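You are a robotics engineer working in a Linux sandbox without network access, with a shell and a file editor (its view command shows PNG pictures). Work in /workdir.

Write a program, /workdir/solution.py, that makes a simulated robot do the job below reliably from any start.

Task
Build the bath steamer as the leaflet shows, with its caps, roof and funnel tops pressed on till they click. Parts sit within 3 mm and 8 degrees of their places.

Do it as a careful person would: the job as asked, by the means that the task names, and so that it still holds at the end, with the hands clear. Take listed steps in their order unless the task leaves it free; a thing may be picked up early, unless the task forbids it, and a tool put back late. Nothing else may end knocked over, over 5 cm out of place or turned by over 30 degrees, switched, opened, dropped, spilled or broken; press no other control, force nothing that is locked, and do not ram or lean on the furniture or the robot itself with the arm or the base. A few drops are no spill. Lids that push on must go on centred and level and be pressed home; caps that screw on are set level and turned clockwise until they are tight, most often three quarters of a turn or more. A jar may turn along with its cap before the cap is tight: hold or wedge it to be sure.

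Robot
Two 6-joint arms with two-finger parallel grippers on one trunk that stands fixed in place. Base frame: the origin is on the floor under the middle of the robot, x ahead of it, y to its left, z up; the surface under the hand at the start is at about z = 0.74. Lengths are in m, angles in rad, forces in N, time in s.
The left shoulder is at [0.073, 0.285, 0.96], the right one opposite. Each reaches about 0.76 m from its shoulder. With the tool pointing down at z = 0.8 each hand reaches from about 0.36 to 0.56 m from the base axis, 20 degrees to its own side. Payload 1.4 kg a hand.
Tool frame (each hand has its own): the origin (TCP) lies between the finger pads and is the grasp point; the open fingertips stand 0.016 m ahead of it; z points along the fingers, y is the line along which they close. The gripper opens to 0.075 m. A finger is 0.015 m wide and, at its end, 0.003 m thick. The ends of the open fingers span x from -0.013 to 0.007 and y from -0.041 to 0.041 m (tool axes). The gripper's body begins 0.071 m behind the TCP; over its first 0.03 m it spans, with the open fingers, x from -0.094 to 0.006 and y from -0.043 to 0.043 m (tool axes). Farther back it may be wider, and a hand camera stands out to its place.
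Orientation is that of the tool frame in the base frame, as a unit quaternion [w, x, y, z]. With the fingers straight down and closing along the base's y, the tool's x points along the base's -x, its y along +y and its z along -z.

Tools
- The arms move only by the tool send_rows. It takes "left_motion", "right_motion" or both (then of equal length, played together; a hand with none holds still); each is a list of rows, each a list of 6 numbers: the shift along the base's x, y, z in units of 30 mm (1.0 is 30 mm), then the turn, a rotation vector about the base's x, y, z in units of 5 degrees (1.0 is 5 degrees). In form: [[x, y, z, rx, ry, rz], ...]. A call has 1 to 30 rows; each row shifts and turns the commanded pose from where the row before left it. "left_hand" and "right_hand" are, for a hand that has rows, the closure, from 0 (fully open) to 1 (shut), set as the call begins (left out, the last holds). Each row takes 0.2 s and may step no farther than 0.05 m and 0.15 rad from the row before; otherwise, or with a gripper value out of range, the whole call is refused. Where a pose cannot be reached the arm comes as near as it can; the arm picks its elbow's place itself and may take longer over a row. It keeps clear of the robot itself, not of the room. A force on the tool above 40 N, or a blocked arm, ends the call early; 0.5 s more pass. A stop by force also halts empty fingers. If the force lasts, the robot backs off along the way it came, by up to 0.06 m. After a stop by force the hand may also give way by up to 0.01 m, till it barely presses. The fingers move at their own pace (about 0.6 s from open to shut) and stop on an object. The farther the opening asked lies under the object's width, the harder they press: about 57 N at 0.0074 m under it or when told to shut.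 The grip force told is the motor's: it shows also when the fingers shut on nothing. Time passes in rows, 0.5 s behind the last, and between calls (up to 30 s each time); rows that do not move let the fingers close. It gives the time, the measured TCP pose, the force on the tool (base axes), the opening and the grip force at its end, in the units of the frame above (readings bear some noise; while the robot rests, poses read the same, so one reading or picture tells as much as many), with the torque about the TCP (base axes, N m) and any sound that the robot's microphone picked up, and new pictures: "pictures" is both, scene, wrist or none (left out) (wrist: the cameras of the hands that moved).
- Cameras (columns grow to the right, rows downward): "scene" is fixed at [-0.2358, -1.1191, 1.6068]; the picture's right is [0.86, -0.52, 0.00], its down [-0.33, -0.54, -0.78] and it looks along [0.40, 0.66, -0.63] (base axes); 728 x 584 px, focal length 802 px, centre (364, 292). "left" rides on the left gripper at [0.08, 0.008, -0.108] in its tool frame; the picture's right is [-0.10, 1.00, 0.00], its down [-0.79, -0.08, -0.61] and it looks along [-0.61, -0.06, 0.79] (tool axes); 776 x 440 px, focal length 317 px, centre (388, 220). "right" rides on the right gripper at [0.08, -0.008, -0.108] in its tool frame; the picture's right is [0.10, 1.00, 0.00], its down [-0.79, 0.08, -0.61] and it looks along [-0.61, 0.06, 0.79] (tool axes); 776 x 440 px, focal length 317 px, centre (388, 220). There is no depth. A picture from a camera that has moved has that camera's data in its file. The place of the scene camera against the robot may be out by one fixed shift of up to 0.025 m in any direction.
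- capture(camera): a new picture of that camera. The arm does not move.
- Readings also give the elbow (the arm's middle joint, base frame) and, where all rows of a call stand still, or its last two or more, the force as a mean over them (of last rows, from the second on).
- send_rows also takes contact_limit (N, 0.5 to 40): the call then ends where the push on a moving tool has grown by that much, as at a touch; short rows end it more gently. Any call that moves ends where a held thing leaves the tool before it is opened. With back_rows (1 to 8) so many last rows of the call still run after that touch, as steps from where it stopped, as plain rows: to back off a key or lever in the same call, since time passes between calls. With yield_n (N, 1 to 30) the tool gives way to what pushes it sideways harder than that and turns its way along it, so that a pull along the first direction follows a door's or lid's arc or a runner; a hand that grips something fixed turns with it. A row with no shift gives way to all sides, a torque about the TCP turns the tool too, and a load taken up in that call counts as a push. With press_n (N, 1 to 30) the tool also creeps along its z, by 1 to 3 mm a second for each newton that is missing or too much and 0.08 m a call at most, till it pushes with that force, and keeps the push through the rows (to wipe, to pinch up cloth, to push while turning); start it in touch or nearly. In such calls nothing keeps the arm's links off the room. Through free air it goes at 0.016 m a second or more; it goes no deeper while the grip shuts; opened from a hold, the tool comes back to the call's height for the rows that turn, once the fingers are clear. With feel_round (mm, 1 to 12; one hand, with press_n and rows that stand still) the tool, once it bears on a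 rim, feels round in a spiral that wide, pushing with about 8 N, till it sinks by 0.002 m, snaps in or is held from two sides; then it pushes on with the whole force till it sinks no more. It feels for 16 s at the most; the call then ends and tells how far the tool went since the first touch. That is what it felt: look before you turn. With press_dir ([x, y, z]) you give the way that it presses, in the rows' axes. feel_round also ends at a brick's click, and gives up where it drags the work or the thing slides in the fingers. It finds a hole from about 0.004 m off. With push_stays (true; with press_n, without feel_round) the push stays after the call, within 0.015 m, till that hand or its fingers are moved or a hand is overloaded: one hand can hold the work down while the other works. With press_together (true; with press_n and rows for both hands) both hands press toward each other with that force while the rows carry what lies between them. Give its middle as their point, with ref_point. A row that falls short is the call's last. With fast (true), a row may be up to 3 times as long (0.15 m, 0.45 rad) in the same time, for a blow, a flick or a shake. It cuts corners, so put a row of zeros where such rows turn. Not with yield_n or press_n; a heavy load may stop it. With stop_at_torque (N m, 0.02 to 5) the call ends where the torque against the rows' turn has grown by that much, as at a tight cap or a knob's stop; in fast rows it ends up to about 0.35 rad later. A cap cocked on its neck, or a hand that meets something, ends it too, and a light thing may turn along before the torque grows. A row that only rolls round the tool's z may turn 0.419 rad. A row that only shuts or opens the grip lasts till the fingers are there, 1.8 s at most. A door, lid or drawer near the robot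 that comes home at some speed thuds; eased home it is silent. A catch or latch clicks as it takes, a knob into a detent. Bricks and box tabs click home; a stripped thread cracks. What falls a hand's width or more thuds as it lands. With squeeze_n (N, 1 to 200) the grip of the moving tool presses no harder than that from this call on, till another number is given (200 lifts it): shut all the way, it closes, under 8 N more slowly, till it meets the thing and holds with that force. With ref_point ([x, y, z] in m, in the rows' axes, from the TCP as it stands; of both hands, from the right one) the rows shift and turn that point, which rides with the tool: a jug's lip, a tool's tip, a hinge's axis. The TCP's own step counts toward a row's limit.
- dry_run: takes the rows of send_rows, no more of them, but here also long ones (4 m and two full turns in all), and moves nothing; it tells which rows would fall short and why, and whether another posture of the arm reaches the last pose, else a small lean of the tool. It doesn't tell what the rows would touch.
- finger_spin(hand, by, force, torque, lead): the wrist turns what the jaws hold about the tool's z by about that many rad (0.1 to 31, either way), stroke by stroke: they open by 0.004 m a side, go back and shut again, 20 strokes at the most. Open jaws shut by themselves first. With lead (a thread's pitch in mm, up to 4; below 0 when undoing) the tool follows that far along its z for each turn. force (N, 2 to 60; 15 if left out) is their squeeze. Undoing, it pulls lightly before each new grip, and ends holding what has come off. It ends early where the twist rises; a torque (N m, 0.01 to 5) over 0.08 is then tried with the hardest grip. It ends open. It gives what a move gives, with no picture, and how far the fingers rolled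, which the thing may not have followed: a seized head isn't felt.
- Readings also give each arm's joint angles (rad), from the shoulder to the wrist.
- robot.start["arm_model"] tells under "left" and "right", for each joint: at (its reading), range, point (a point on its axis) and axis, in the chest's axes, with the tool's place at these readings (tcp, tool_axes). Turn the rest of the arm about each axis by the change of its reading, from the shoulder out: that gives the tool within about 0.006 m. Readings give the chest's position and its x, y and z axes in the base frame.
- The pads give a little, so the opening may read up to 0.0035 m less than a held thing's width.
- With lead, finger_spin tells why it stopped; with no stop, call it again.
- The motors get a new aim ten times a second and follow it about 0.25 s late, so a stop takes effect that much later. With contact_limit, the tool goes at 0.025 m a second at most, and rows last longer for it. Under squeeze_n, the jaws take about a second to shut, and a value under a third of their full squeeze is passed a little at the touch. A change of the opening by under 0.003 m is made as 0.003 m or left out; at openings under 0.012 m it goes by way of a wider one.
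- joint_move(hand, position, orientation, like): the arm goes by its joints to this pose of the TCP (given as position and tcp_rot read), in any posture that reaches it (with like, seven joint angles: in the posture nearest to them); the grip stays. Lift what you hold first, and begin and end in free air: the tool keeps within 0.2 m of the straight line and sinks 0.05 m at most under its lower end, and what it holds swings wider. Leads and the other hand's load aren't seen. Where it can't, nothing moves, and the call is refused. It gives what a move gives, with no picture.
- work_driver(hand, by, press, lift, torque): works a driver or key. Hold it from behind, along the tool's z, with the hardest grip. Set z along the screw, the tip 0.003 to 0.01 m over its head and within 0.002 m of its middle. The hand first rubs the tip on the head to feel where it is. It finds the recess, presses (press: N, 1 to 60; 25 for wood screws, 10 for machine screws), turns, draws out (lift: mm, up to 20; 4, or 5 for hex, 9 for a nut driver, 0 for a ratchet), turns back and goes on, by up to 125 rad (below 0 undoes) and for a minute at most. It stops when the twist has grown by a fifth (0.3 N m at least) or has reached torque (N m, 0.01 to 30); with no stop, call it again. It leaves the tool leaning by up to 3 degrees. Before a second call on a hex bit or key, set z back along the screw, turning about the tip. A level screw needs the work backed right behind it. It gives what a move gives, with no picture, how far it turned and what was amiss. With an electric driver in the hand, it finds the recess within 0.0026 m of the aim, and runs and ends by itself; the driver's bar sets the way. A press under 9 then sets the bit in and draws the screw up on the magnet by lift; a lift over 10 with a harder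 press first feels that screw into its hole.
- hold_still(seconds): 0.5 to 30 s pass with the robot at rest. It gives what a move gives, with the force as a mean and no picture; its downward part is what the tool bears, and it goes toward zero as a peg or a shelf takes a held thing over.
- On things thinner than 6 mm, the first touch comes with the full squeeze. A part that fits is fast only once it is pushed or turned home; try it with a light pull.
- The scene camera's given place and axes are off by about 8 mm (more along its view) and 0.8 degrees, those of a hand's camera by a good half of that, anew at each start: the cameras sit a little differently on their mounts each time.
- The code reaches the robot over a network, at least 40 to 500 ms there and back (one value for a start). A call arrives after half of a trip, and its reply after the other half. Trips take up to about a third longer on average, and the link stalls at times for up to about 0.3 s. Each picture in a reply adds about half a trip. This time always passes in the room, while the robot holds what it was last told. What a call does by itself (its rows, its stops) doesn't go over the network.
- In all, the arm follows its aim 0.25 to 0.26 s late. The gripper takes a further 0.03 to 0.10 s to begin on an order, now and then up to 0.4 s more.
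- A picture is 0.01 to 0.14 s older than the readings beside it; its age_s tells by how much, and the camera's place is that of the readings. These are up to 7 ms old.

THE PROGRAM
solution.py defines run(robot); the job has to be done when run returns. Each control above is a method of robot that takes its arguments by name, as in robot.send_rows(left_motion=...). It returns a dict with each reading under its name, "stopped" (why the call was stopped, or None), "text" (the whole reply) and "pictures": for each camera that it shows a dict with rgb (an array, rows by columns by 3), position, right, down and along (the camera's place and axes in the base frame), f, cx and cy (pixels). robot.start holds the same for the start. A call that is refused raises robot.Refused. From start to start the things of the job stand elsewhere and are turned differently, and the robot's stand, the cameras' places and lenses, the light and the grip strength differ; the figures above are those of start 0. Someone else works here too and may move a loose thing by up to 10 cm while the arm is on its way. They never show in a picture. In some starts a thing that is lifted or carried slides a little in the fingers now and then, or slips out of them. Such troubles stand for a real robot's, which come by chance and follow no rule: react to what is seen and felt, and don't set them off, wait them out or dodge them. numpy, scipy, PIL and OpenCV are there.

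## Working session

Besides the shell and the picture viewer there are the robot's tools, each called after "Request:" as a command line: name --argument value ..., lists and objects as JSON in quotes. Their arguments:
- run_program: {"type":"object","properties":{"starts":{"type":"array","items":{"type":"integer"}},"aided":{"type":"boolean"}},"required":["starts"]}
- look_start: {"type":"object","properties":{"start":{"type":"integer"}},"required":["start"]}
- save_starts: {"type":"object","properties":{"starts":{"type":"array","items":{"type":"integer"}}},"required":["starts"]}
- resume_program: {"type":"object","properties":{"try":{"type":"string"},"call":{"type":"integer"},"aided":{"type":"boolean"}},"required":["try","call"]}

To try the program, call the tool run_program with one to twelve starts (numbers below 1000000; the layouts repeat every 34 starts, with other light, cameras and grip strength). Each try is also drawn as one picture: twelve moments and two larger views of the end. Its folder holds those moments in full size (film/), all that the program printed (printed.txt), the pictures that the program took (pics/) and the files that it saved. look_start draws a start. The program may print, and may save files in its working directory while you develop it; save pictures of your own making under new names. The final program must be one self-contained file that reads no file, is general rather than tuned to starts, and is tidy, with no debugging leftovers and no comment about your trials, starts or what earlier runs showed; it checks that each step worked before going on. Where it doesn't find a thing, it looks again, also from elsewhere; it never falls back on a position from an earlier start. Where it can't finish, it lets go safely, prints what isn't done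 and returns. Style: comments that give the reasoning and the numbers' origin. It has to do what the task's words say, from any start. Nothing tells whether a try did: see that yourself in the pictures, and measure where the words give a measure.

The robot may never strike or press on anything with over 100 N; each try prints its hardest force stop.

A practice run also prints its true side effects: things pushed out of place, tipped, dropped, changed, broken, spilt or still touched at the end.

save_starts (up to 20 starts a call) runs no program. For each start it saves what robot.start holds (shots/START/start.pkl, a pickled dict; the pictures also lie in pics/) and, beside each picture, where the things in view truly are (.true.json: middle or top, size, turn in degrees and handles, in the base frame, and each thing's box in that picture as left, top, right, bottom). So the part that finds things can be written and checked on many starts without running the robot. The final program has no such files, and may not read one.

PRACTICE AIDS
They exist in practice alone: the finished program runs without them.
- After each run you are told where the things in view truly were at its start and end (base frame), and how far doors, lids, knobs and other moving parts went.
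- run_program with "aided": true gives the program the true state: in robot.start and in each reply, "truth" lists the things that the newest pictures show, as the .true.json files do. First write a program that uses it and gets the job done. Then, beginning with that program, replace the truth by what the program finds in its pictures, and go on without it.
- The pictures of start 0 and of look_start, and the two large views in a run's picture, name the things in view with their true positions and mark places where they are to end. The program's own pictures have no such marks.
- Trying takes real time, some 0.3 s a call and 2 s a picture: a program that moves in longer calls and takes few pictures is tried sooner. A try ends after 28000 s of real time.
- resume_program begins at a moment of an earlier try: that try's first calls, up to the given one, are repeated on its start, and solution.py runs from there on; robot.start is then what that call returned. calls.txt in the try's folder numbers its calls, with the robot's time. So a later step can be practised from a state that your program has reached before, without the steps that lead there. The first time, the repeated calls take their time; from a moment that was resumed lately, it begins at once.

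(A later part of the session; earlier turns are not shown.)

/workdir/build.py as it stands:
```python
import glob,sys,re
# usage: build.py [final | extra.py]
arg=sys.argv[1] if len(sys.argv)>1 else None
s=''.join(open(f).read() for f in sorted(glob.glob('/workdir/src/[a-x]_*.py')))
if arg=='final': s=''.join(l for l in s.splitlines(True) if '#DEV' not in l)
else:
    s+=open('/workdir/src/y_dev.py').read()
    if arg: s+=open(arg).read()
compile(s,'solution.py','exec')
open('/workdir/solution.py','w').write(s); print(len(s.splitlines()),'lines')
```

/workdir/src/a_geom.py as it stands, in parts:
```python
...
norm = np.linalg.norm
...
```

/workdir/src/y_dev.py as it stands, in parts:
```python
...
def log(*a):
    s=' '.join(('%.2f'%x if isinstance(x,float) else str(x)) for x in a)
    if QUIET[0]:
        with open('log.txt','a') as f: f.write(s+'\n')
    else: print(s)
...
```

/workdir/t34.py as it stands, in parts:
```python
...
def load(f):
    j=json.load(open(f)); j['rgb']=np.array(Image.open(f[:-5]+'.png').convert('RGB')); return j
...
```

```bash
cd /workdir && cat src/g_job.py
```

```text
# ---------------------------------------------------------------- the job

# Views that between them cover the table: swing, radius, twist and tilt as for polar().
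SURVEY = {"left": np.array([(-5, 0.22, -30, 0), (-45, 0.33, 0, 0), (-35, 0.22, 60, 0), (-5, 0.34, 90, 0),
                            (-5, 0.42, 0, 8), (-5, 0.42, -30, 8), (-15, 0.5, 0, 22)]),
          "right": np.array([(-45, 0.22, 30, 0), (-45, 0.28, 0, 0), (-35, 0.42, -30, 8), (-15, 0.42, 0, 8),
                             (-15, 0.5, 0, 22), (15, 0.5, 0, 22), (15, 0.34, 30, 0), (15, 0.34, 60, 0),
                             (-25, 0.28, 60, 0), (-45, 0.28, 60, 0)])}
# Searches go by these views with some more swing and twist, at some height, and take less and less as a find.
SWEEPS = ((-8, 0, 0.93, 0.55), (0, 0, 0.97, 0.5), (4, 25, 0.93, 0.45), (-4, -25, 0.93, 0.45))
STANDING = ("mast", "lifebuoy", "sailor", "captain")     # nothing holds these in their seats
# Sideways offsets (mm) for further tries at a pin or socket, along and across the
# fingers' heading. The camera judges least well along it.
PROBES = ((0, 0), (0, 0), (1.6, 0), (-1.6, 0), (0, 1.4), (0, -1.4), (3.2, 0), (-3.2, 0))


class Job:
    def __init__(self, robot):
        self.world = World()
        self.arms = {side: Arm(robot, self.world, side) for side in SIDES}
        self.arm = None        # the one that is at work
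        self.tried = None      # the arm and the pose that it is making for
        self.lately = collections.deque(maxlen=5)      # the things that the last pictures showed
        self.resets = collections.Counter()
        self.troubles = (Trouble, robot.Refused)

    def use(self, side):
        """Give an arm the table to itself."""
        if self.arm and self.arm.side != side:
            self.arm.travel(PARKED[self.arm.side])
        self.arm = self.arms[side]
        return self.arm

    # ---- looking

    def missing(self):
        return [thing for thing in self.world.things
                if thing.frame is None and not thing.seat and all(thing is not arm.held for arm in self.arms.values())]

    def lookout(self, side, place, z=0.97):
        return self.arms[side].raised(polar(side, *place, z=z - 0.1), 0.1)

    def survey(self):
        world, shots = self.world, []
        for side in ("right", "left"):
            arm = self.arms[side]
            first = (arm.picture, arm.opening)
            arm.travel(PARKED[side], 0.03, pictures="wrist")
            arm.find_mount([first, (arm.picture, arm.opening)])
            shots += [(arm, *first), (arm, arm.picture, arm.opening)]
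        for side in ("right", "left"):
            arm = self.use(side)
            for place in SURVEY[side]:
                with contextlib.suppress(*self.troubles):
                    arm.travel(self.lookout(side, place), OPEN, pictures="wrist")
                    shots.append((arm, arm.picture, arm.opening))
        self.map_out(shots)

    def map_out(self, shots):
        """Go through the pictures forth, back and forth, as the first pass starts from readings that are degrees off.
        A find needs two more pictures to bear it out: from one side, a figure's hat passes for a cap or a ring."""
        world = self.world
        for least, order in ((0.65, 1), (0.55, -1), (0.5, 1)):
            world.start_over()
            seen = collections.Counter()
            for arm, picture, opening in shots[::order]:
                seen.update(self.take_in(Look(world, arm.side, picture, arm.mount, opening), False, least).seen)
            log("seen", least, [(t, seen[t]) for t in world.things if seen[t] < 3])  #DEV
            for thing in world.known():
                if seen[thing] < 3:
                    world.lose(thing)
        log("missing", self.missing())  #DEV

    def take_in(self, look, astray, least):
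        look.follow()
        for thing in self.world.known():
            if thing.doubts > 1 and not thing.seat:
                self.world.lose(thing)
        look.discover(self.missing(), astray, least)
        return look

    def look(self, least=0.55):
        """Take a picture, and measure the held thing and all that is in view."""
        look = self.take_in(self.arm.view(), True, least)
        self.lately.append(look.seen)
        shown(look)  #DEV
        return look

    def views_of(self, point):
        """Poses from which a hand sees a point from near and from different sides, if possible just ahead of its fingers."""
        room, views = Room(self.world), []
        sides = sorted(SIDES, key=lambda side: norm(point - shoulder(side)) - 0.1 * (side == self.arm.side))
        for twist in np.array([0, 50, -50, 90, -90]) * DEG:
            for back, side in itertools.product((0.03, 0.08, 0.13, 0.18), sides):
                x, y, _ = point - shoulder(side)
                heading = np.arctan2(y, x) + twist
                tool = hand_pose(apply(upright(*point[:2], heading, 0.87), (-back, 0, 0)), heading, 0)
                tool = self.arms[side].raised(tool, 0.05)
                if self.world.leeway(side, tool) > 0 and room.clearance(side, tool, OPEN) > 0.012:
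                    views.append((side, tool))
                    break
        return views

    def search(self, thing):
        """Look for a thing, first where it was or is glimpsed, then all over the table, each time from other places."""
        swing, twist, z, least = SWEEPS[thing.searches % len(SWEEPS)]
        thing.askew, thing.searches = thing.searches > 1, thing.searches + 1
        thing.glimpses, where, near, room = 0, np.array([0.35, 0, 1.0]), [], Room(self.world)
        views = [(side, self.lookout(side, place + (swing, 0, twist, 0), z)) for side in SIDES for place in SURVEY[side]]
        views = [view for view in views if self.world.leeway(*view) > -0.05 and room.clearance(*view, OPEN) > 0]
        while views and thing.frame is None:
            if thing.last is not None and norm(thing.last[:3, 3] - where) > 0.04:
                where, near = thing.last[:3, 3], self.views_of(thing.last[:3, 3])
            views.sort(key=lambda view: norm(view[1][:2, 3] - where[:2]) + 0.15 * (view[0] != self.arm.side))
            side, tool = (near or views).pop(0)
            arm = self.use(side)
            arm.travel(tool, None if arm.held else OPEN, pictures="wrist")
            self.look(least)
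        thing.searches *= thing.frame is None
        return thing.frame is not None

    def beside(self, tool):
        """A pose 6 cm to one side, from which a held slab doesn't hide the steamer."""
        arm, room = self.arm, Room(self.world)
        tools = [arm.raised(shifted(tool, tool[:3, 1] * aside), 0.02) for aside in (0.06, -0.06)]
        tools = [t for t in tools if room.clearance(arm.side, t, arm.opening, arm.load) > 0.012]
        return max(tools, key=lambda t: self.world.leeway(arm.side, t), default=arm.raised(tool, 0.05))

    def approach(self, thing, goal, opening=None):
        """Travel to a pose by a thing, making sure on the way and there that it hasn't been moved."""
        world, arm, planned, sighted = self.world, self.arm, thing.frame, False
        group = world.steamer() if thing is world.hull else [thing]
        nearby = self.beside(goal()) if arm.held and arm.held.kind in SLABS else arm.raised(goal(), 0.05)
        for there in (False, True):
            arm.travel(goal() if there else nearby, opening, pictures="wrist")
            share = self.look().best_share(group)
            if share < FOUND:
                share = self.look().best_share(group)
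            blind = all(seen.isdisjoint(group) for seen in self.lately)
            if there and (blind or share < (ABSENT if sighted else FOUND)) and thing.frame is not None:
                world.lose(thing)
            if thing.frame is None or (
                    abs(gap(alike(thing.kind, thing.frame, planned), planned)) > np.repeat((0.012, 0.2), 3)).any():
                raise Trouble(f"the {thing} isn't where it was")
            if world.hull.frame is None:
                raise Trouble("the hull isn't where it was")
            sighted = FOUND < share < 1

    # ---- handling

    @staticmethod
    def sidestep(thing, frame, tool, width):
        step = way_out(thing.kind, inv(frame) @ tool, width) if frame[2, 2] > 0.9 else None
        return np.zeros(3) if step is None else step

    def reach(self, thing, plan):
        """Bring the open fingers to a grip on a thing; gives the thing's frame as the grip means it."""
        arm = self.use(plan.side)

        def part():
            return alike(thing.kind, thing.frame, plan.pick @ inv(plan.grip.frame))

        top = apply(thing.frame, cloud(thing.kind))[:, 2].max()
        rise = UP * np.clip(top + 0.012 - apply(plan.pick, HEEL)[2], 0.015, HOVER)
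        rise += part()[:3, :3] @ self.sidestep(thing, part(), plan.pick, plan.grip.width)
        self.tried = (plan.side, plan.pick)
        self.approach(thing, lambda: shifted(part() @ plan.grip.frame, rise), min(plan.grip.width + WIDE, OPEN))
        arm.steer(shifted(part() @ plan.grip.frame, rise * (1 - 0.006 / rise[2])), height=0.6)
        arm.settle(part() @ plan.grip.frame, 1.2 * MM, rise / rise[2])
        log("  at", gap(arm.tool, part() @ plan.grip.frame) * K6, arm.force)  #DEV
        return part()

    def grasp(self, thing, plan):
        part, arm = self.reach(thing, plan), self.arm
        arm.fingers(0)
        log("  width", arm.opening * 1e3, plan.grip.width * 1e3, arm.force)  #DEV
        if abs(arm.opening - plan.grip.width) > 5.5 * MM:
            arm.fingers(plan.grip.width + WIDE)
            raise Trouble(f"the fingers missed the {thing}")
        # Closing centres the part between the fingers and leaves the rest of the miss.
        miss = (inv(arm.tool) @ part @ plan.grip.frame)[:3, 3] * (1, 0, 1)
        return pose(miss) @ inv(plan.grip.frame)

    def pick(self, thing, plan):
        hold, arm = self.grasp(thing, plan), self.arm
        arm.held, arm.hold, arm.width, thing.askew = thing, hold, arm.opening, False
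        self.world.put(thing, None)
        self.tried = (plan.side, plan.place)
        arm.rise(0.025)

    def let_go(self, frame, seat=None):
        """Take the push off the held part, which now rests in that pose, open, and draw the fingers off it."""
        arm, thing = self.arm, self.arm.held
        thing.seat, arm.held = seat, None
        thing.berth = seat and inv(self.world.hull.frame) @ frame
        self.world.put(thing, frame)
        thing.votes = 50.0
        arm.rise(0)
        arm.fingers(max(arm.width + LOOSE + MM, 13 * MM))
        top = apply(frame, cloud(thing.kind))[:, 2].max()
        step = frame[:3, :3] @ self.sidestep(thing, frame, arm.tool, arm.width)
        if top - apply(arm.tool, HEEL)[2] > HOVER:
            arm.rise(HOVER, step)
        arm.rise(max(top + 0.015 - apply(arm.tool, HEEL)[2], 0.025), pictures="wrist")
        self.look()
        log("  sits", gap(thing.frame, frame) * K6 if thing.frame is not None else None, thing.doubts)  #DEV

    def holder(self, frame, near):
        """The tool pose that puts the held part in a pose, as it now lies in the fingers."""
        arm = self.arm
        return alike(arm.held.kind, frame, near @ arm.hold) @ inv(arm.hold)

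    def check_hold(self, tool):
        arm = self.arm
        if self.world.leeway(arm.side, tool) < -0.05 or (
                Room(self.world).clearance(arm.side, tool, arm.width + 2 * MM) < -1.5 * MM):
            raise Trouble(f"the {arm.held} lies too far askew in the fingers")

    def set_down(self, plan):
        arm, frame = self.arm, plan.place @ inv(plan.grip.frame)
        self.tried = (plan.side, plan.place)
        arm.travel(shifted(self.holder(frame, plan.place), UP * 0.02), pictures="wrist")
        self.look()
        if Room(self.world).spare(arm.held.kind, frame) < CELL:
            raise Trouble("something else is in that place")
        idle = arm.force[2]
        for height in (10, 3, 0, -2, -4, -6):
            miss = arm.steer(shifted(self.holder(frame, plan.place), UP * height * MM), 0.5, 0.6 * (height > 5))
            if miss[2] > 2 * MM and (height < 0 or arm.force[2] > idle + TOUCH):
                break
        self.let_go(frame)

    def put_by(self):
        """Set the held part down wherever there is room: so that it rests if possible, or else as it hangs."""
        arm, room = self.arm, Room(self.world)
        kind, hold = arm.held.kind, [Grip(inv(arm.hold), arm.width, 0)]
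        hanging = pose(rotation=(hand_pose(UP, 0, 10 * DEG) @ arm.hold)[:3, :3])
        hanging[2, 3] = -apply(hanging, cloud(kind))[:, 2].min()
        for rest, lift in itertools.product(rests(kind) + [hanging], (0, 5 * MM, 12 * MM)):
            plan = cheapest(None, [Stances(room, kind, shifted(spot, UP * lift), hold, sides=[arm.side])
                                   for spot in room.spots(kind, rest)])
            if plan.cost < np.inf:
                return self.set_down(plan._replace(place=shifted(plan.place, -UP * lift)))
        raise Trouble(f"there is no place for the {kind}")

    def thread(self, seat, aim):
        """Lower the held part onto its pin or into its socket; tells whether it got home.

        The arm gives about 1 mm for 2 N, so a part that stays 4.5 mm behind its aim is resting on something.
        """
        arm, clicks = self.arm, self.arm.clicks
        arm.settle(aim(seat.entry + 3), 0.9 * MM)
        end, idle = 0 if seat.click else -3, arm.force[2]
        heights = [h for h in seat.entry - np.array([-1, 1.5, 4, 7]) if h > end + 1] + [5] * (seat.entry > 16) + [end]
        for height in heights:
            # Once the part is guided, steering against the guide would only push the steamer about.
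            miss = arm.steer(aim(height), 0.5 * (height > seat.entry - 3), pace=0.007) / MM
            log("  h", float(height), miss, arm.force)  #DEV
            if height + miss[2] > seat.entry - 2 and (miss[2] > 4.5 or (miss[2] > 2.5 and arm.force[2] > idle + TOUCH)):
                return False
            if miss[2] > (8 if seat.click else 4.5):
                break
        # A push fit takes 10 to 20 N. The arm bends under that, the more so the more the hand
        # is tilted, and is steered to keep the part in its place and level.
        trim = arm.trim
        while seat.click and arm.clicks == clicks and arm.force[2] < 30 and miss[2] < (34 if height + miss[2] < 4 else 12):
            height -= 2
            miss = arm.steer(aim(height), 0.5, turn=0.6, pace=0.005) / MM
            log("  p", float(height), miss, arm.force, gap(arm.tool, aim(height))[3:] / DEG)  #DEV
        arm.trim = trim
        return arm.clicks > clicks if seat.click else height + miss[2] < 3

    def fit_in(self, seat, plan):
        world, arm = self.world, self.arm

        def aim(height, offset=(0, 0)):
            tool = self.holder(seat_pose(world, seat), plan.place)
            across = tool[:3, 1]
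            return shifted(tool, (UP * height + np.cross(across, UP) * offset[0] + across * offset[1]) * MM)

        for offset in PROBES:
            self.approach(world.hull, lambda: aim(seat.entry + 12))
            self.check_hold(aim(0))
            home = self.thread(seat, functools.partial(aim, offset=offset))
            # The steamer stands loose, so every touch may have shifted it a little.
            world.loosen(world.steamer(), belief((1, 1, 0.05), (0.05, 0.05, 0.5)))
            if home and not seat.click:        # no click has told that the steamer is still there
                arm.rise(0, pictures="wrist")
                if self.look().best_share(world.steamer()) < ABSENT or world.hull.frame is None:
                    raise Trouble("the hull isn't where it was")
            if home:
                return self.let_go(aim(0) @ arm.hold, seat)
            log("  JAM", CALLS[0])  #DEV
            arm.move(aim(seat.entry + 13), 0.008)
        raise Trouble(f"the {seat.kind} doesn't go home")

    def inspect(self, place):
        """Look from near at the parts that just stand in their seats round a place. One that is off
        by more than two thirds of what the task allows counts as loose again, and so is set anew."""
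        world = self.world
        parts = [thing for thing in world.steamer() if thing.kind in STANDING and norm(thing.frame[:3, 3] - place) < 0.06]
        for part in parts:
            world.loosen([part], belief((1, 1, 2), (2.5, 2.5, 8)))
        for side, tool in self.views_of(place)[:3]:
            self.use(side).travel(tool, OPEN, pictures="wrist")
            self.look()
        for part in set(parts) & set(world.known()):
            due = seat_pose(world, part.seat)
            miss = gap(alike(part.kind, part.frame, due), due)
            log("inspect", part, miss * K6, part.doubts)  #DEV
            if (part.doubts > 1 or norm(miss[:3]) > 2.2 * MM or norm(miss[3:]) > 5 * DEG) and self.resets[part] < 2:
                self.resets[part] += 1
                part.seat = None

    def slide(self, thing, plan):
        """Move a thing over the table, held in the fingers or pressed under their tips."""
        (self.reach if plan.grip.pressed else self.grasp)(thing, plan)
        arm, first, down, idle = self.arm, self.arm.tool, np.zeros(3), self.arm.force[2]
        # Friction lifts a hand that is drawn in, so it is aimed well below what it touches.
        while plan.grip.pressed and down[2] > -0.024 and arm.force[2] < idle + TOUCH:
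            down -= UP * 3 * MM
            arm.steer(shifted(first, down), 0.5, turn=0.6)
            log("  press", gap(arm.tool, first) * K6, arm.force)  #DEV
        step, start, level = gap(*(tool @ inv(plan.grip.frame) for tool in (plan.place, plan.pick))), thing.frame, arm.tool[2, 3]
        for share in np.linspace(0, 1, 3 + int(norm(step[:3]) / 0.015))[1:]:
            end = nudged(start, step * share)
            arm.move(shifted(end @ inv(start) @ first, down), 0.006)
            log("  slid", gap(arm.tool, end @ inv(start) @ first) * K6, arm.force)  #DEV
            if arm.tool[2, 3] < level - 6 * MM:       # the tips have slid off
                break
        votes = thing.votes
        self.world.put(thing, end)
        thing.votes, arm.trim[:] = votes, 0
        if not plan.grip.pressed:
            arm.fingers(plan.grip.width + WIDE)
        arm.rise(HOVER, pictures="wrist")
        if thing not in self.look().seen and thing.frame is not None:
            self.world.lose(thing)

    # ---- the order of things

    def unblock(self, wanted, seat):
        """Neither arm can carry a part as things stand, so move what is in the way, the part or the steamer."""
        world = self.world
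        thing, plan = clearing(world, wanted, seat)
        log("CLEAR", thing, plan.cost)  #DEV
        if thing:
            self.pick(thing, plan)
            return self.set_down(plan)
        for thing, planner in ((wanted, fetching), (world.hull, freeing)):
            plan = planner(world, wanted)
            log("FETCH", thing, plan.cost)  #DEV
            if plan.cost < np.inf:
                return self.slide(thing, plan)
        world.lose(wanted)      # so that it is looked at afresh, from near
        raise Trouble(f"neither arm can bring the {wanted} to its place")

    def advance(self, seats):
        """Make the next move toward filling the first of these seats."""
        world, seat = self.world, seats[0]
        parts = [thing for thing in world.known() if thing.kind == seat.kind and not thing.seat]
        for arm in self.arms.values():
            if arm.held and world.hull.frame is not None:
                self.use(arm.side)
                return self.put_by()
        for thing in self.missing():
            needed = thing is world.hull or (thing.kind == seat.kind and not parts)
            # A thing that is missing could be in the hand's way, so it is looked for at once.
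            if needed or thing.last is not None or not thing.searches:
                if not self.search(thing) and needed:
                    raise Trouble(f"the {thing} can't be found")
                thing.last = None
                return None
        plan = towing(world, seats)
        if plan.cost < np.inf:
            return self.slide(world.hull, plan)
        plan, direct, thing = min(((*carrying(world, thing, seat), thing) for thing in parts), key=lambda o: o[0].cost)
        log(seat.kind, plan.side, plan.cost, direct, "call", CALLS[0], tilts_of(plan))  #DEV
        if plan.cost == np.inf:
            return self.unblock(thing, seat)
        self.pick(thing, plan)
        if not direct:
            return self.set_down(plan)
        self.fit_in(seat, plan)
        return self.inspect(thing.frame[:3, 3]) if thing.kind in STANDING and thing.frame is not None else None

    def recover(self, trouble):
        """Back off upward, and shun the pose that went wrong."""
        log("TROUBLE", CALLS[0], trouble)  #DEV
        if self.tried:
            self.world.failed.append(self.tried)
        with contextlib.suppress(*self.troubles):
            self.arm.rise(0.03 * (self.arm.tool[2, 3] < 0.93), pictures="wrist")
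            self.look()

    def left_to_do(self):
        return [seat for seat in STEPS if not any(thing.seat is seat for thing in self.world.things)]

    def build(self):
        tries = collections.Counter()
        while self.left_to_do():
            seats, self.tried = self.left_to_do(), None
            tries[seats[0]] += 1
            if tries[seats[0]] > 16:
                return
            checkpoint(self)  #DEV
            try:
                self.advance(seats)
            except self.troubles as trouble:
                self.recover(trouble)

    def leave(self):
        """Set down what is still held, and draw the hand away."""
        for _ in range(4):
            try:
                if self.arm.held:
                    self.put_by()
                return self.arm.travel(PARKED[self.arm.side])
            except self.troubles as trouble:
                self.recover(trouble)


def run(robot):
    job = Job(robot)
    job.survey()
    job.build()
    job.leave()
    if job.left_to_do():
        print("Not done:", ", ".join(seat.kind for seat in job.left_to_do()))
```

```bash
cd /workdir && ls shots | tr '\n' ' ' | cut -c1-600; ls shots/100 shots/100/pics; python3 - <<'E'
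import json
d=json.load(open('/workdir/shots/100/pics/000_scene.true.json'))
print(type(d))
L=d if isinstance(d,list) else d.get('things',d)
for t in L: print(str(t)[:200])
E
```

```text
0 1 10 100 101 102 103 104 105 106 107 108 109 11 110 111 112 113 114 115 116 117 118 119 12 120 121 122 123 124 125 126 127 128 129 13 130 131 132 133 134 135 136 137 138 139 14 140 141 142 143 144 145 146 147 148 149 15 150 151 152 153 154 155 156 157 158 159 16 160 161 162 163 164 165 166 167 168 169 17 170 171 172 173 174 175 176 177 178 179 18 19 2 20 21 22 23 24 25 26 27 28 29 3 30 31 32 33 4 5 6 7 8 9 
shots/100:
pics
start.pkl

shots/100/pics:
000_left.json
000_left.png
000_left.true.json
000_right.json
000_right.png
000_right.true.json
000_scene.json
000_scene.png
000_scene.true.json
<class 'dict'>
{'name': 'steamer hull', 'centre': [0.453, -0.208, 0.806], 'size': [0.328, 0.1, 0.132], 'yaw': -90.0, 'tilt': 0, 'foot_top_z': [0.74, 0.872], 'box': [268, 211, 440, 365]}
{'name': 'paddle wheel', 'centre': [0.454, 0.069, 0.766], 'size': [0.052, 0.09, 0.052], 'yaw': -116.0, 'tilt': 0, 'foot_top_z': [0.74, 0.792], 'box': [239, 232, 298, 268]}
{'name': 'saloon', 'centre': [0.682, 0.153, 0.755], 'size': [0.16, 0.052, 0.03], 'yaw': -150.0, 'tilt': 0, 'foot_top_z': [0.74, 0.77], 'box': [339, 208, 404, 248]}
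{'name': 'upper deck', 'centre': [0.3, -0.034, 0.753], 'size': [0.173, 0.058, 0.027], 'yaw': 128.0, 'tilt': 0, 'foot_top_z': [0.74, 0.767], 'box': [134, 280, 261, 318]}
{'name': 'wheelhouse', 'centre': [0.563, -0.124, 0.757], 'size': [0.036, 0.036, 0.034], 'yaw': 68.0, 'tilt': 0, 'foot_top_z': [0.74, 0.774], 'box': [382, 265, 408, 295]}
{'name': 'lifebuoy', 'centre': [0.542, -0.274, 0.745], 'size': [0.032, 0.032, 0.01], 'yaw': -8.0, 'tilt': 0, 'foot_top_z': [0.74, 0.75], 'box': [436, 317, 458, 332]}
{'name': 'red funnel ring', 'centre': [0.325, -0.56, 0.748], 'size': [0.025, 0.025, 0.016], 'yaw': 83.0, 'tilt': 0, 'foot_top_z': [0.74, 0.756], 'box': [415, 465, 446, 499]}
{'name': 'blue funnel ring', 'centre': [0.402, -0.608, 0.748], 'size': [0.025, 0.025, 0.016], 'yaw': 112.0, 'tilt': 0, 'foot_top_z': [0.74, 0.756], 'box': [527, 468, 560, 502]}
{'name': 'white funnel ring', 'centre': [0.342, -0.386, 0.748], 'size': [0.025, 0.025, 0.016], 'yaw': -28.0, 'tilt': 0, 'foot_top_z': [0.74, 0.756], 'box': [333, 380, 359, 406]}
{'name': 'white funnel ring', 'centre': [0.455, -0.652, 0.748], 'size': [0.025, 0.025, 0.016], 'yaw': -49.0, 'tilt': 0, 'foot_top_z': [0.74, 0.756], 'box': [614, 477, 650, 511]}
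{'name': 'blue funnel ring', 'centre': [0.549, -0.361, 0.748], 'size': [0.025, 0.025, 0.016], 'yaw': 32.0, 'tilt': 0, 'foot_top_z': [0.74, 0.756], 'box': [483, 335, 505, 356]}
{'name': 'red funnel ring', 'centre': [0.278, -0.418, 0.748], 'size': [0.025, 0.025, 0.016], 'yaw': 78.0, 'tilt': 0, 'foot_top_z': [0.74, 0.756], 'box': [288, 408, 316, 435]}
{'name': 'toy captain', 'centre': [0.389, -0.468, 0.763], 'size': [0.02, 0.02, 0.047], 'yaw': 161.0, 'tilt': 0, 'foot_top_z': [0.74, 0.787], 'box': [421, 376, 443, 428]}
{'name': 'toy sailor', 'centre': [0.321, -0.33, 0.763], 'size': [0.02, 0.02, 0.047], 'yaw': 114.0, 'tilt': 0, 'foot_top_z': [0.74, 0.787], 'box': [294, 340, 313, 387]}
{'name': 'mast', 'centre': [0.477, -0.528, 0.788], 'size': [0.04, 0.02, 0.097], 'yaw': 108.0, 'tilt': 0, 'foot_top_z': [0.74, 0.837], 'box': [525, 330, 573, 430]}
{'name': 'bearing cap', 'centre': [0.603, 0.008, 0.746], 'size': [0.023, 0.023, 0.012], 'yaw': 12.0, 'tilt': 0, 'foot_top_z': [0.74, 0.752], 'box': [365, 254, 380, 265]}
```

View /workdir/shots/100/pics/000_scene.png

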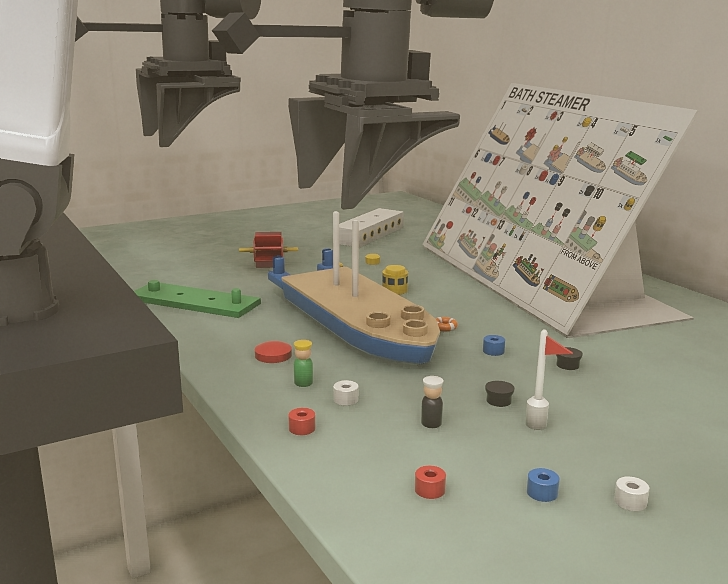

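```bash
cd /workdir && ls runs | tr '\n' ' '; ls runs/032_start82 | head -30 | tr '\n' ' '; ls runs/032_start82/pics | head -50 | tr '\n' ' '; df -h . | tail -1
```

```text
002_start1 004_start0 005_start0 006_start0 007_start0 007_start26 007_start29 008_start23 008_start3 009_start1 010_start1 011_start1 012_start1 013_start0 013_start1 013_start2 013_start3 014_start3 015_start3 016_start3 017_start3 018_start3 019_start0 019_start1 019_start4 019_start6 019_start7 019_start8 020_start10 020_start21 020_start23 020_start26 020_start29 020_start33 020_start5 020_start8 021_start33 022_start33 023_start10 023_start11 023_start12 023_start13 023_start14 023_start15 023_start16 023_start17 023_start21 023_start38 023_start39 023_start9 024_start14 024_start18 024_start19 024_start20 024_start21 024_start22 024_start24 024_start25 024_start27 024_start28 024_start30 024_start31 025_start19 026_start32 026_start34 026_start35 026_start36 026_start37 026_start40 027_start41 027_start42 027_start57 027_start60 027_start63 027_start66 027_start67 027_start68 027_start69 027_start70 027_start71 027_start72 032_start41 032_start57 032_start66 032_start73 032_start74 032_start77 032_start78 032_start79 032_start80 032_start81 032_start82 032_start83 c0020.pkl c0046.pkl c0071.pkl c0093.pkl c0116.pkl c0140.pkl c0169.pkl c0193.pkl c0218.pkl c0242.pkl c0269.pkl c0297.pkl c0327.pkl c0353.pkl c0375.pkl c0401.pkl c0427.pkl c0455.pkl c0482.pkl calls.txt film film.png l0021.jpg l0022.jpg l0029.jpg l0030.jpg l0043.jpg l0046.jpg l0048.jpg l0049.jpg 000_left.json 000_left.png 000_right.json 000_right.png 000_scene.json 000_scene.png 001_right.json 001_right.png 002_left.json 002_left.png 004_right.json 004_right.png 006_right.json 006_right.png 007_right.json 007_right.png 009_right.json 009_right.png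 010_right.json 010_right.png 012_right.json 012_right.png 013_right.json 013_right.png 015_right.json 015_right.png 016_right.json 016_right.png 018_right.json 018_right.png 021_left.json 021_left.png 022_left.json 022_left.png 024_left.json 024_left.png 025_left.json 025_left.png 027_left.json 027_left.png 029_left.json 029_left.png 030_left.json 030_left.png 032_left.json 032_left.png 034_left.json 034_left.png 042_left.json 042_left.png /dev/vda        252G   11G   71G  13% /
```

```bash
cd /workdir && cat > t40.py <<'E'
import cv2,numpy as np,glob,os
ref=cv2.imread('shots/100/pics/000_scene.png')
quad=np.float32([[513,83],[696,109],[570,333],[424,247]])
W,H=640,460
Hr=cv2.getPerspectiveTransform(quad,np.float32([[0,0],[W,0],[W,H],[0,H]]))
sift=cv2.SIFT_create()
def feats(im,mask=None):
    g=cv2.resize(cv2.cvtColor(im,cv2.COLOR_BGR2GRAY),None,fx=2,fy=2,interpolation=cv2.INTER_CUBIC)
    k,d=sift.detectAndCompute(g,None if mask is None else cv2.resize(mask,None,fx=2,fy=2))
    return np.float32([p.pt for p in k])/2,d
m=np.zeros(ref.shape[:2],'u1'); cv2.fillConvexPoly(m,quad.astype(int),255)
k0,d0=feats(ref,m)
out={}
for s in sorted(map(int,os.listdir('shots'))):
    im=cv2.imread(f'shots/{s}/pics/000_scene.png')
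    k,d=feats(im)
    ms=[a for a,b in cv2.BFMatcher().knnMatch(d0,d,k=2) if a.distance<.8*b.distance]
    if len(ms)<10: print('few',s); continue
    Hh,inl=cv2.findHomography(k[[a.trainIdx for a in ms]],k0[[a.queryIdx for a in ms]],cv2.RANSAC,2)
    if inl.sum()<15: print('poor',s,inl.sum()); continue
    out[s]=cv2.warpPerspective(im,Hr@Hh,(W,H),flags=cv2.INTER_CUBIC)
A=np.array(list(out.values())).astype('f4')
def chroma(a):
    a=cv2.GaussianBlur(a,(0,0),3); l=np.log(a+10); c=np.stack([l[...,2]-l[...,1],l[...,0]-l[...,1]],-1); return c-np.median(c.reshape(-1,2),0)
C=np.array([chroma(a) for a in A]); M=np.median(C,0)
valid=np.array([cv2.erode(np.uint8(a.sum(2)>0),np.ones((25,25)))>0 for a in A])
D=(np.linalg.norm(C-M,axis=-1)*valid)[:,50:-10,15:-15]
sc=(D>0.25).sum((1,2)); keys=list(out)
order=np.argsort(-sc)
print(len(keys),[(keys[i],int(sc[i])) for i in order[:14]])
tiles=[np.median(A,0)]+[A[i] for i in order[:5]]
cv2.imwrite('leaf_cmp.png',np.vstack([np.hstack(tiles[:3]),np.hstack(tiles[3:])]).astype('u1'))
E
python3 t40.py
```

```text
114 [(145, 1567), (166, 1372), (137, 1227), (103, 1040), (30, 978), (146, 905), (29, 671), (169, 657), (28, 635), (10, 628), (170, 607), (14, 506), (158, 329), (139, 315)]
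```

View /workdir/leaf_cmp.png

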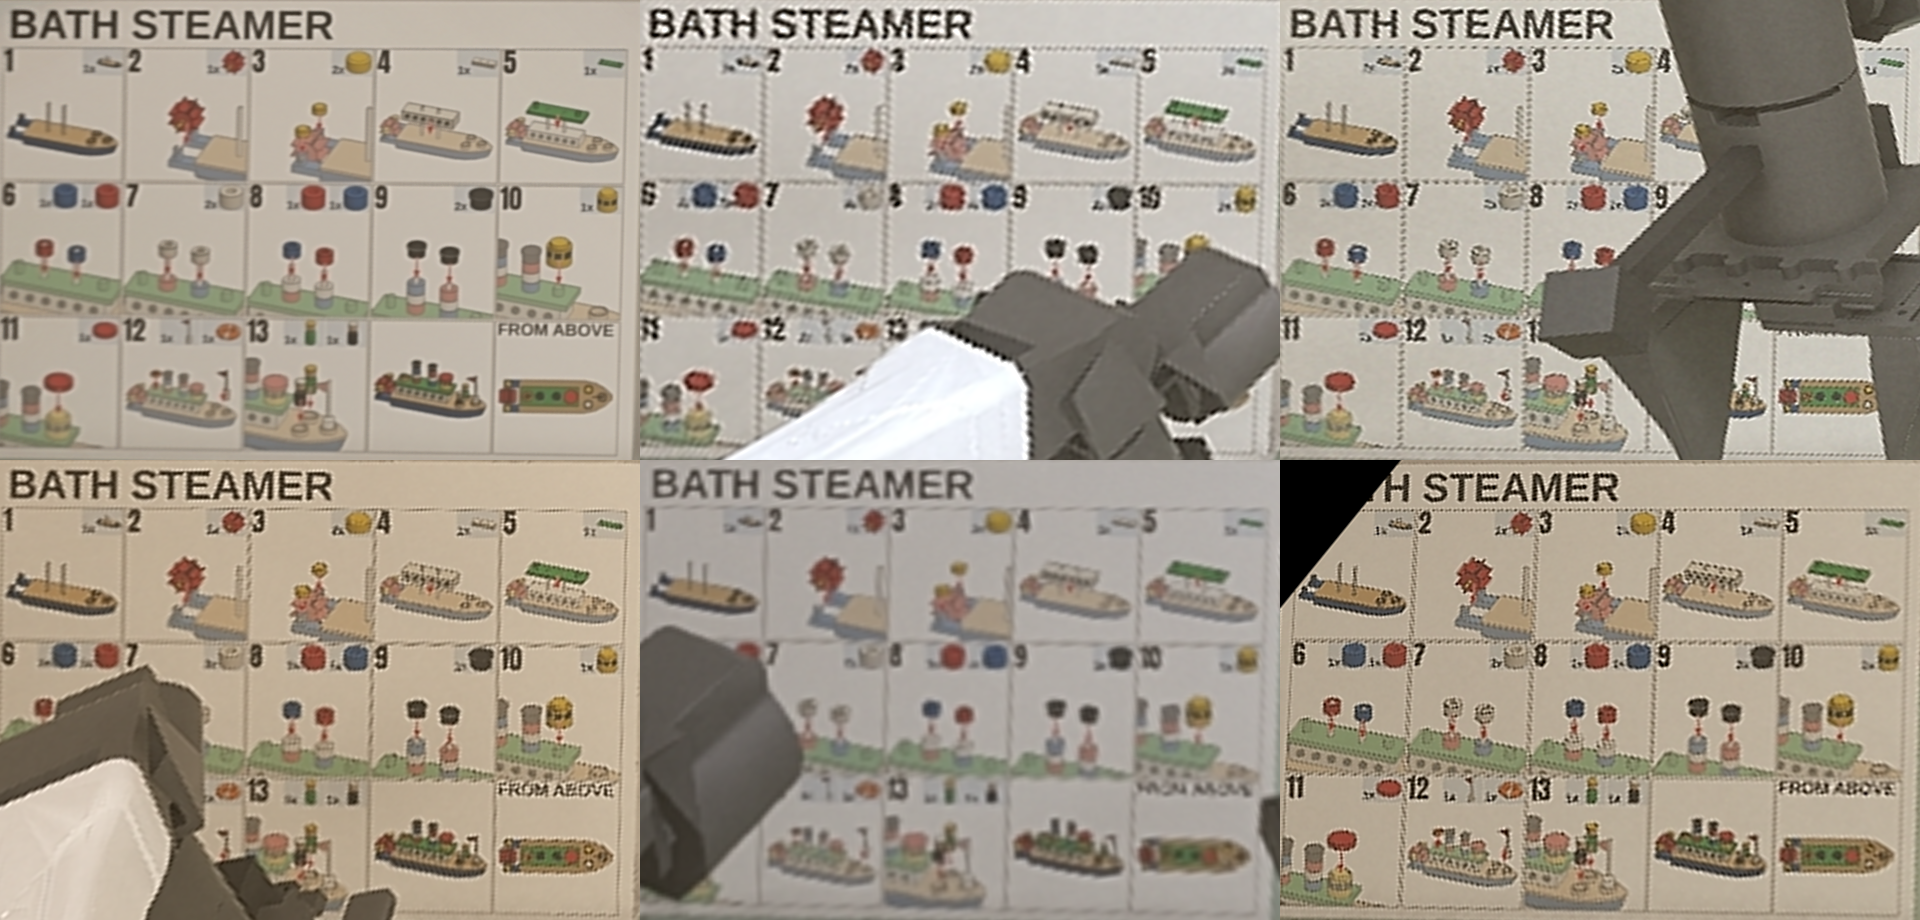

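```bash
cd /workdir && cp -r src src_bak6 && python3 build.py final && python3 - <<'E'
import ast,re,collections
s=open('/workdir/solution.py').read()
t=ast.parse(s)
names=collections.Counter(re.findall(r'[A-Za-z_]\w*',s))
defs=set()
for n in ast.walk(t):
    if isinstance(n,(ast.FunctionDef,ast.ClassDef)): defs.add(n.name)
    if isinstance(n,ast.Name) and isinstance(n.ctx,ast.Store): defs.add(n.id)
    if isinstance(n,ast.Attribute) and isinstance(n.ctx,ast.Store): defs.add(n.attr)
print([d for d in defs if names[d]<2])
# unused locals / args
for f in ast.walk(t):
    if isinstance(f,ast.FunctionDef):
        st={n.id for n in ast.walk(f) if isinstance(n,ast.Name) and isinstance(n.ctx,ast.Store)}|{a.arg for a in f.args.args}
        ld={n.id for n in ast.walk(f) if isinstance(n,ast.Name) and isinstance(n.ctx,ast.Load)}
        u=st-ld-{'_','self'}
        if u: print(f.name,u)
attrs_st={n.attr for n in ast.walk(t) if isinstance(n,ast.Attribute) and isinstance(n.ctx,ast.Store)}
attrs_ld={n.attr for n in ast.walk(t) if isinstance(n,ast.Attribute) and isinstance(n.ctx,ast.Load)}
print(attrs_st-attrs_ld)
E
grep -n '.\{121,\}' src/[a-g]_*.py | grep -v DEV; python3 build.py; cat ed.py
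```

```text
2047 lines
['__repr__', 'wrap', 'worst']
route {'worst'}
survey {'world'}
recover {'trouble'}
set()
src/d_world.py:164:    turns = {"deck": (), "hull": (), "wheel": (), "saloon": (aside,), **dict.fromkeys(("roof", "cap", "wheelhouse"), (over, along)),
src/d_world.py:233:        turn = again and thing.kind == "mast" and fit.share > ABSENT and self.view.pennant(fit.frame, self.others(thing))
src/d_world.py:245:        as_known, if_moved = (pull @ inv(fit.info + inv(spread + more)) @ pull for more in (0, inv(belief((9, 9, 0.1), 0.1))))
src/d_world.py:410:    return sorted((t for i, t in enumerate(tries) if max(tries[i - 1][0], tries[(i + 1) % len(tries)][0], 0.55) <= t[0]),
src/e_plan.py:104:               for side in SIDES for opening, points in ((width, aloft), (width + LOOSE, swept), (width + WIDE, swept))):
src/e_plan.py:315:    return Stances(room, seat.kind, seat_pose(room.world, seat), holds or grips(seat.kind), LOOSE, (seat.entry + 12) * MM)
src/e_plan.py:447:    hands = hand_bodies(plan.side, plan.grip.width + WIDE, plan.pick) + hand_bodies(access.side, access.grip.width, access.place)
src/g_job.py:92:        """Poses from which a hand sees a point from near and from different sides, if possible just ahead of its fingers."""
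src/g_job.py:111:        views = [(side, self.lookout(side, place + (swing, 0, twist, 0), z)) for side in SIDES for place in SURVEY[side]]
src/g_job.py:268:        while seat.click and arm.clicks == clicks and arm.force[2] < 30 and miss[2] < (34 if height + miss[2] < 4 else 12):
src/g_job.py:303:        parts = [thing for thing in world.steamer() if thing.kind in STANDING and norm(thing.frame[:3, 3] - place) < 0.06]
src/g_job.py:326:        step, start, level = gap(*(tool @ inv(plan.grip.frame) for tool in (plan.place, plan.pick))), thing.frame, arm.tool[2, 3]
2147 lines
def sub(f,*pairs):
    f='/workdir/src/'+[x for x in __import__('os').listdir('/workdir/src') if x.startswith(f+'_')][0]
    s=open(f).read()
    for a,b in zip(pairs[::2],pairs[1::2]):
        if isinstance(a,tuple):
            assert s.count(a[0])==1,(s.count(a[0]),a)
            i=s.index(a[0]); j=s.index(a[1],i+1) if a[1] else len(s); s=s[:i]+b+s[j:]
        else:
            assert s.count(a)==1,(s.count(a),a); s=s.replace(a,b)
    open(f,'w').write(s)
```

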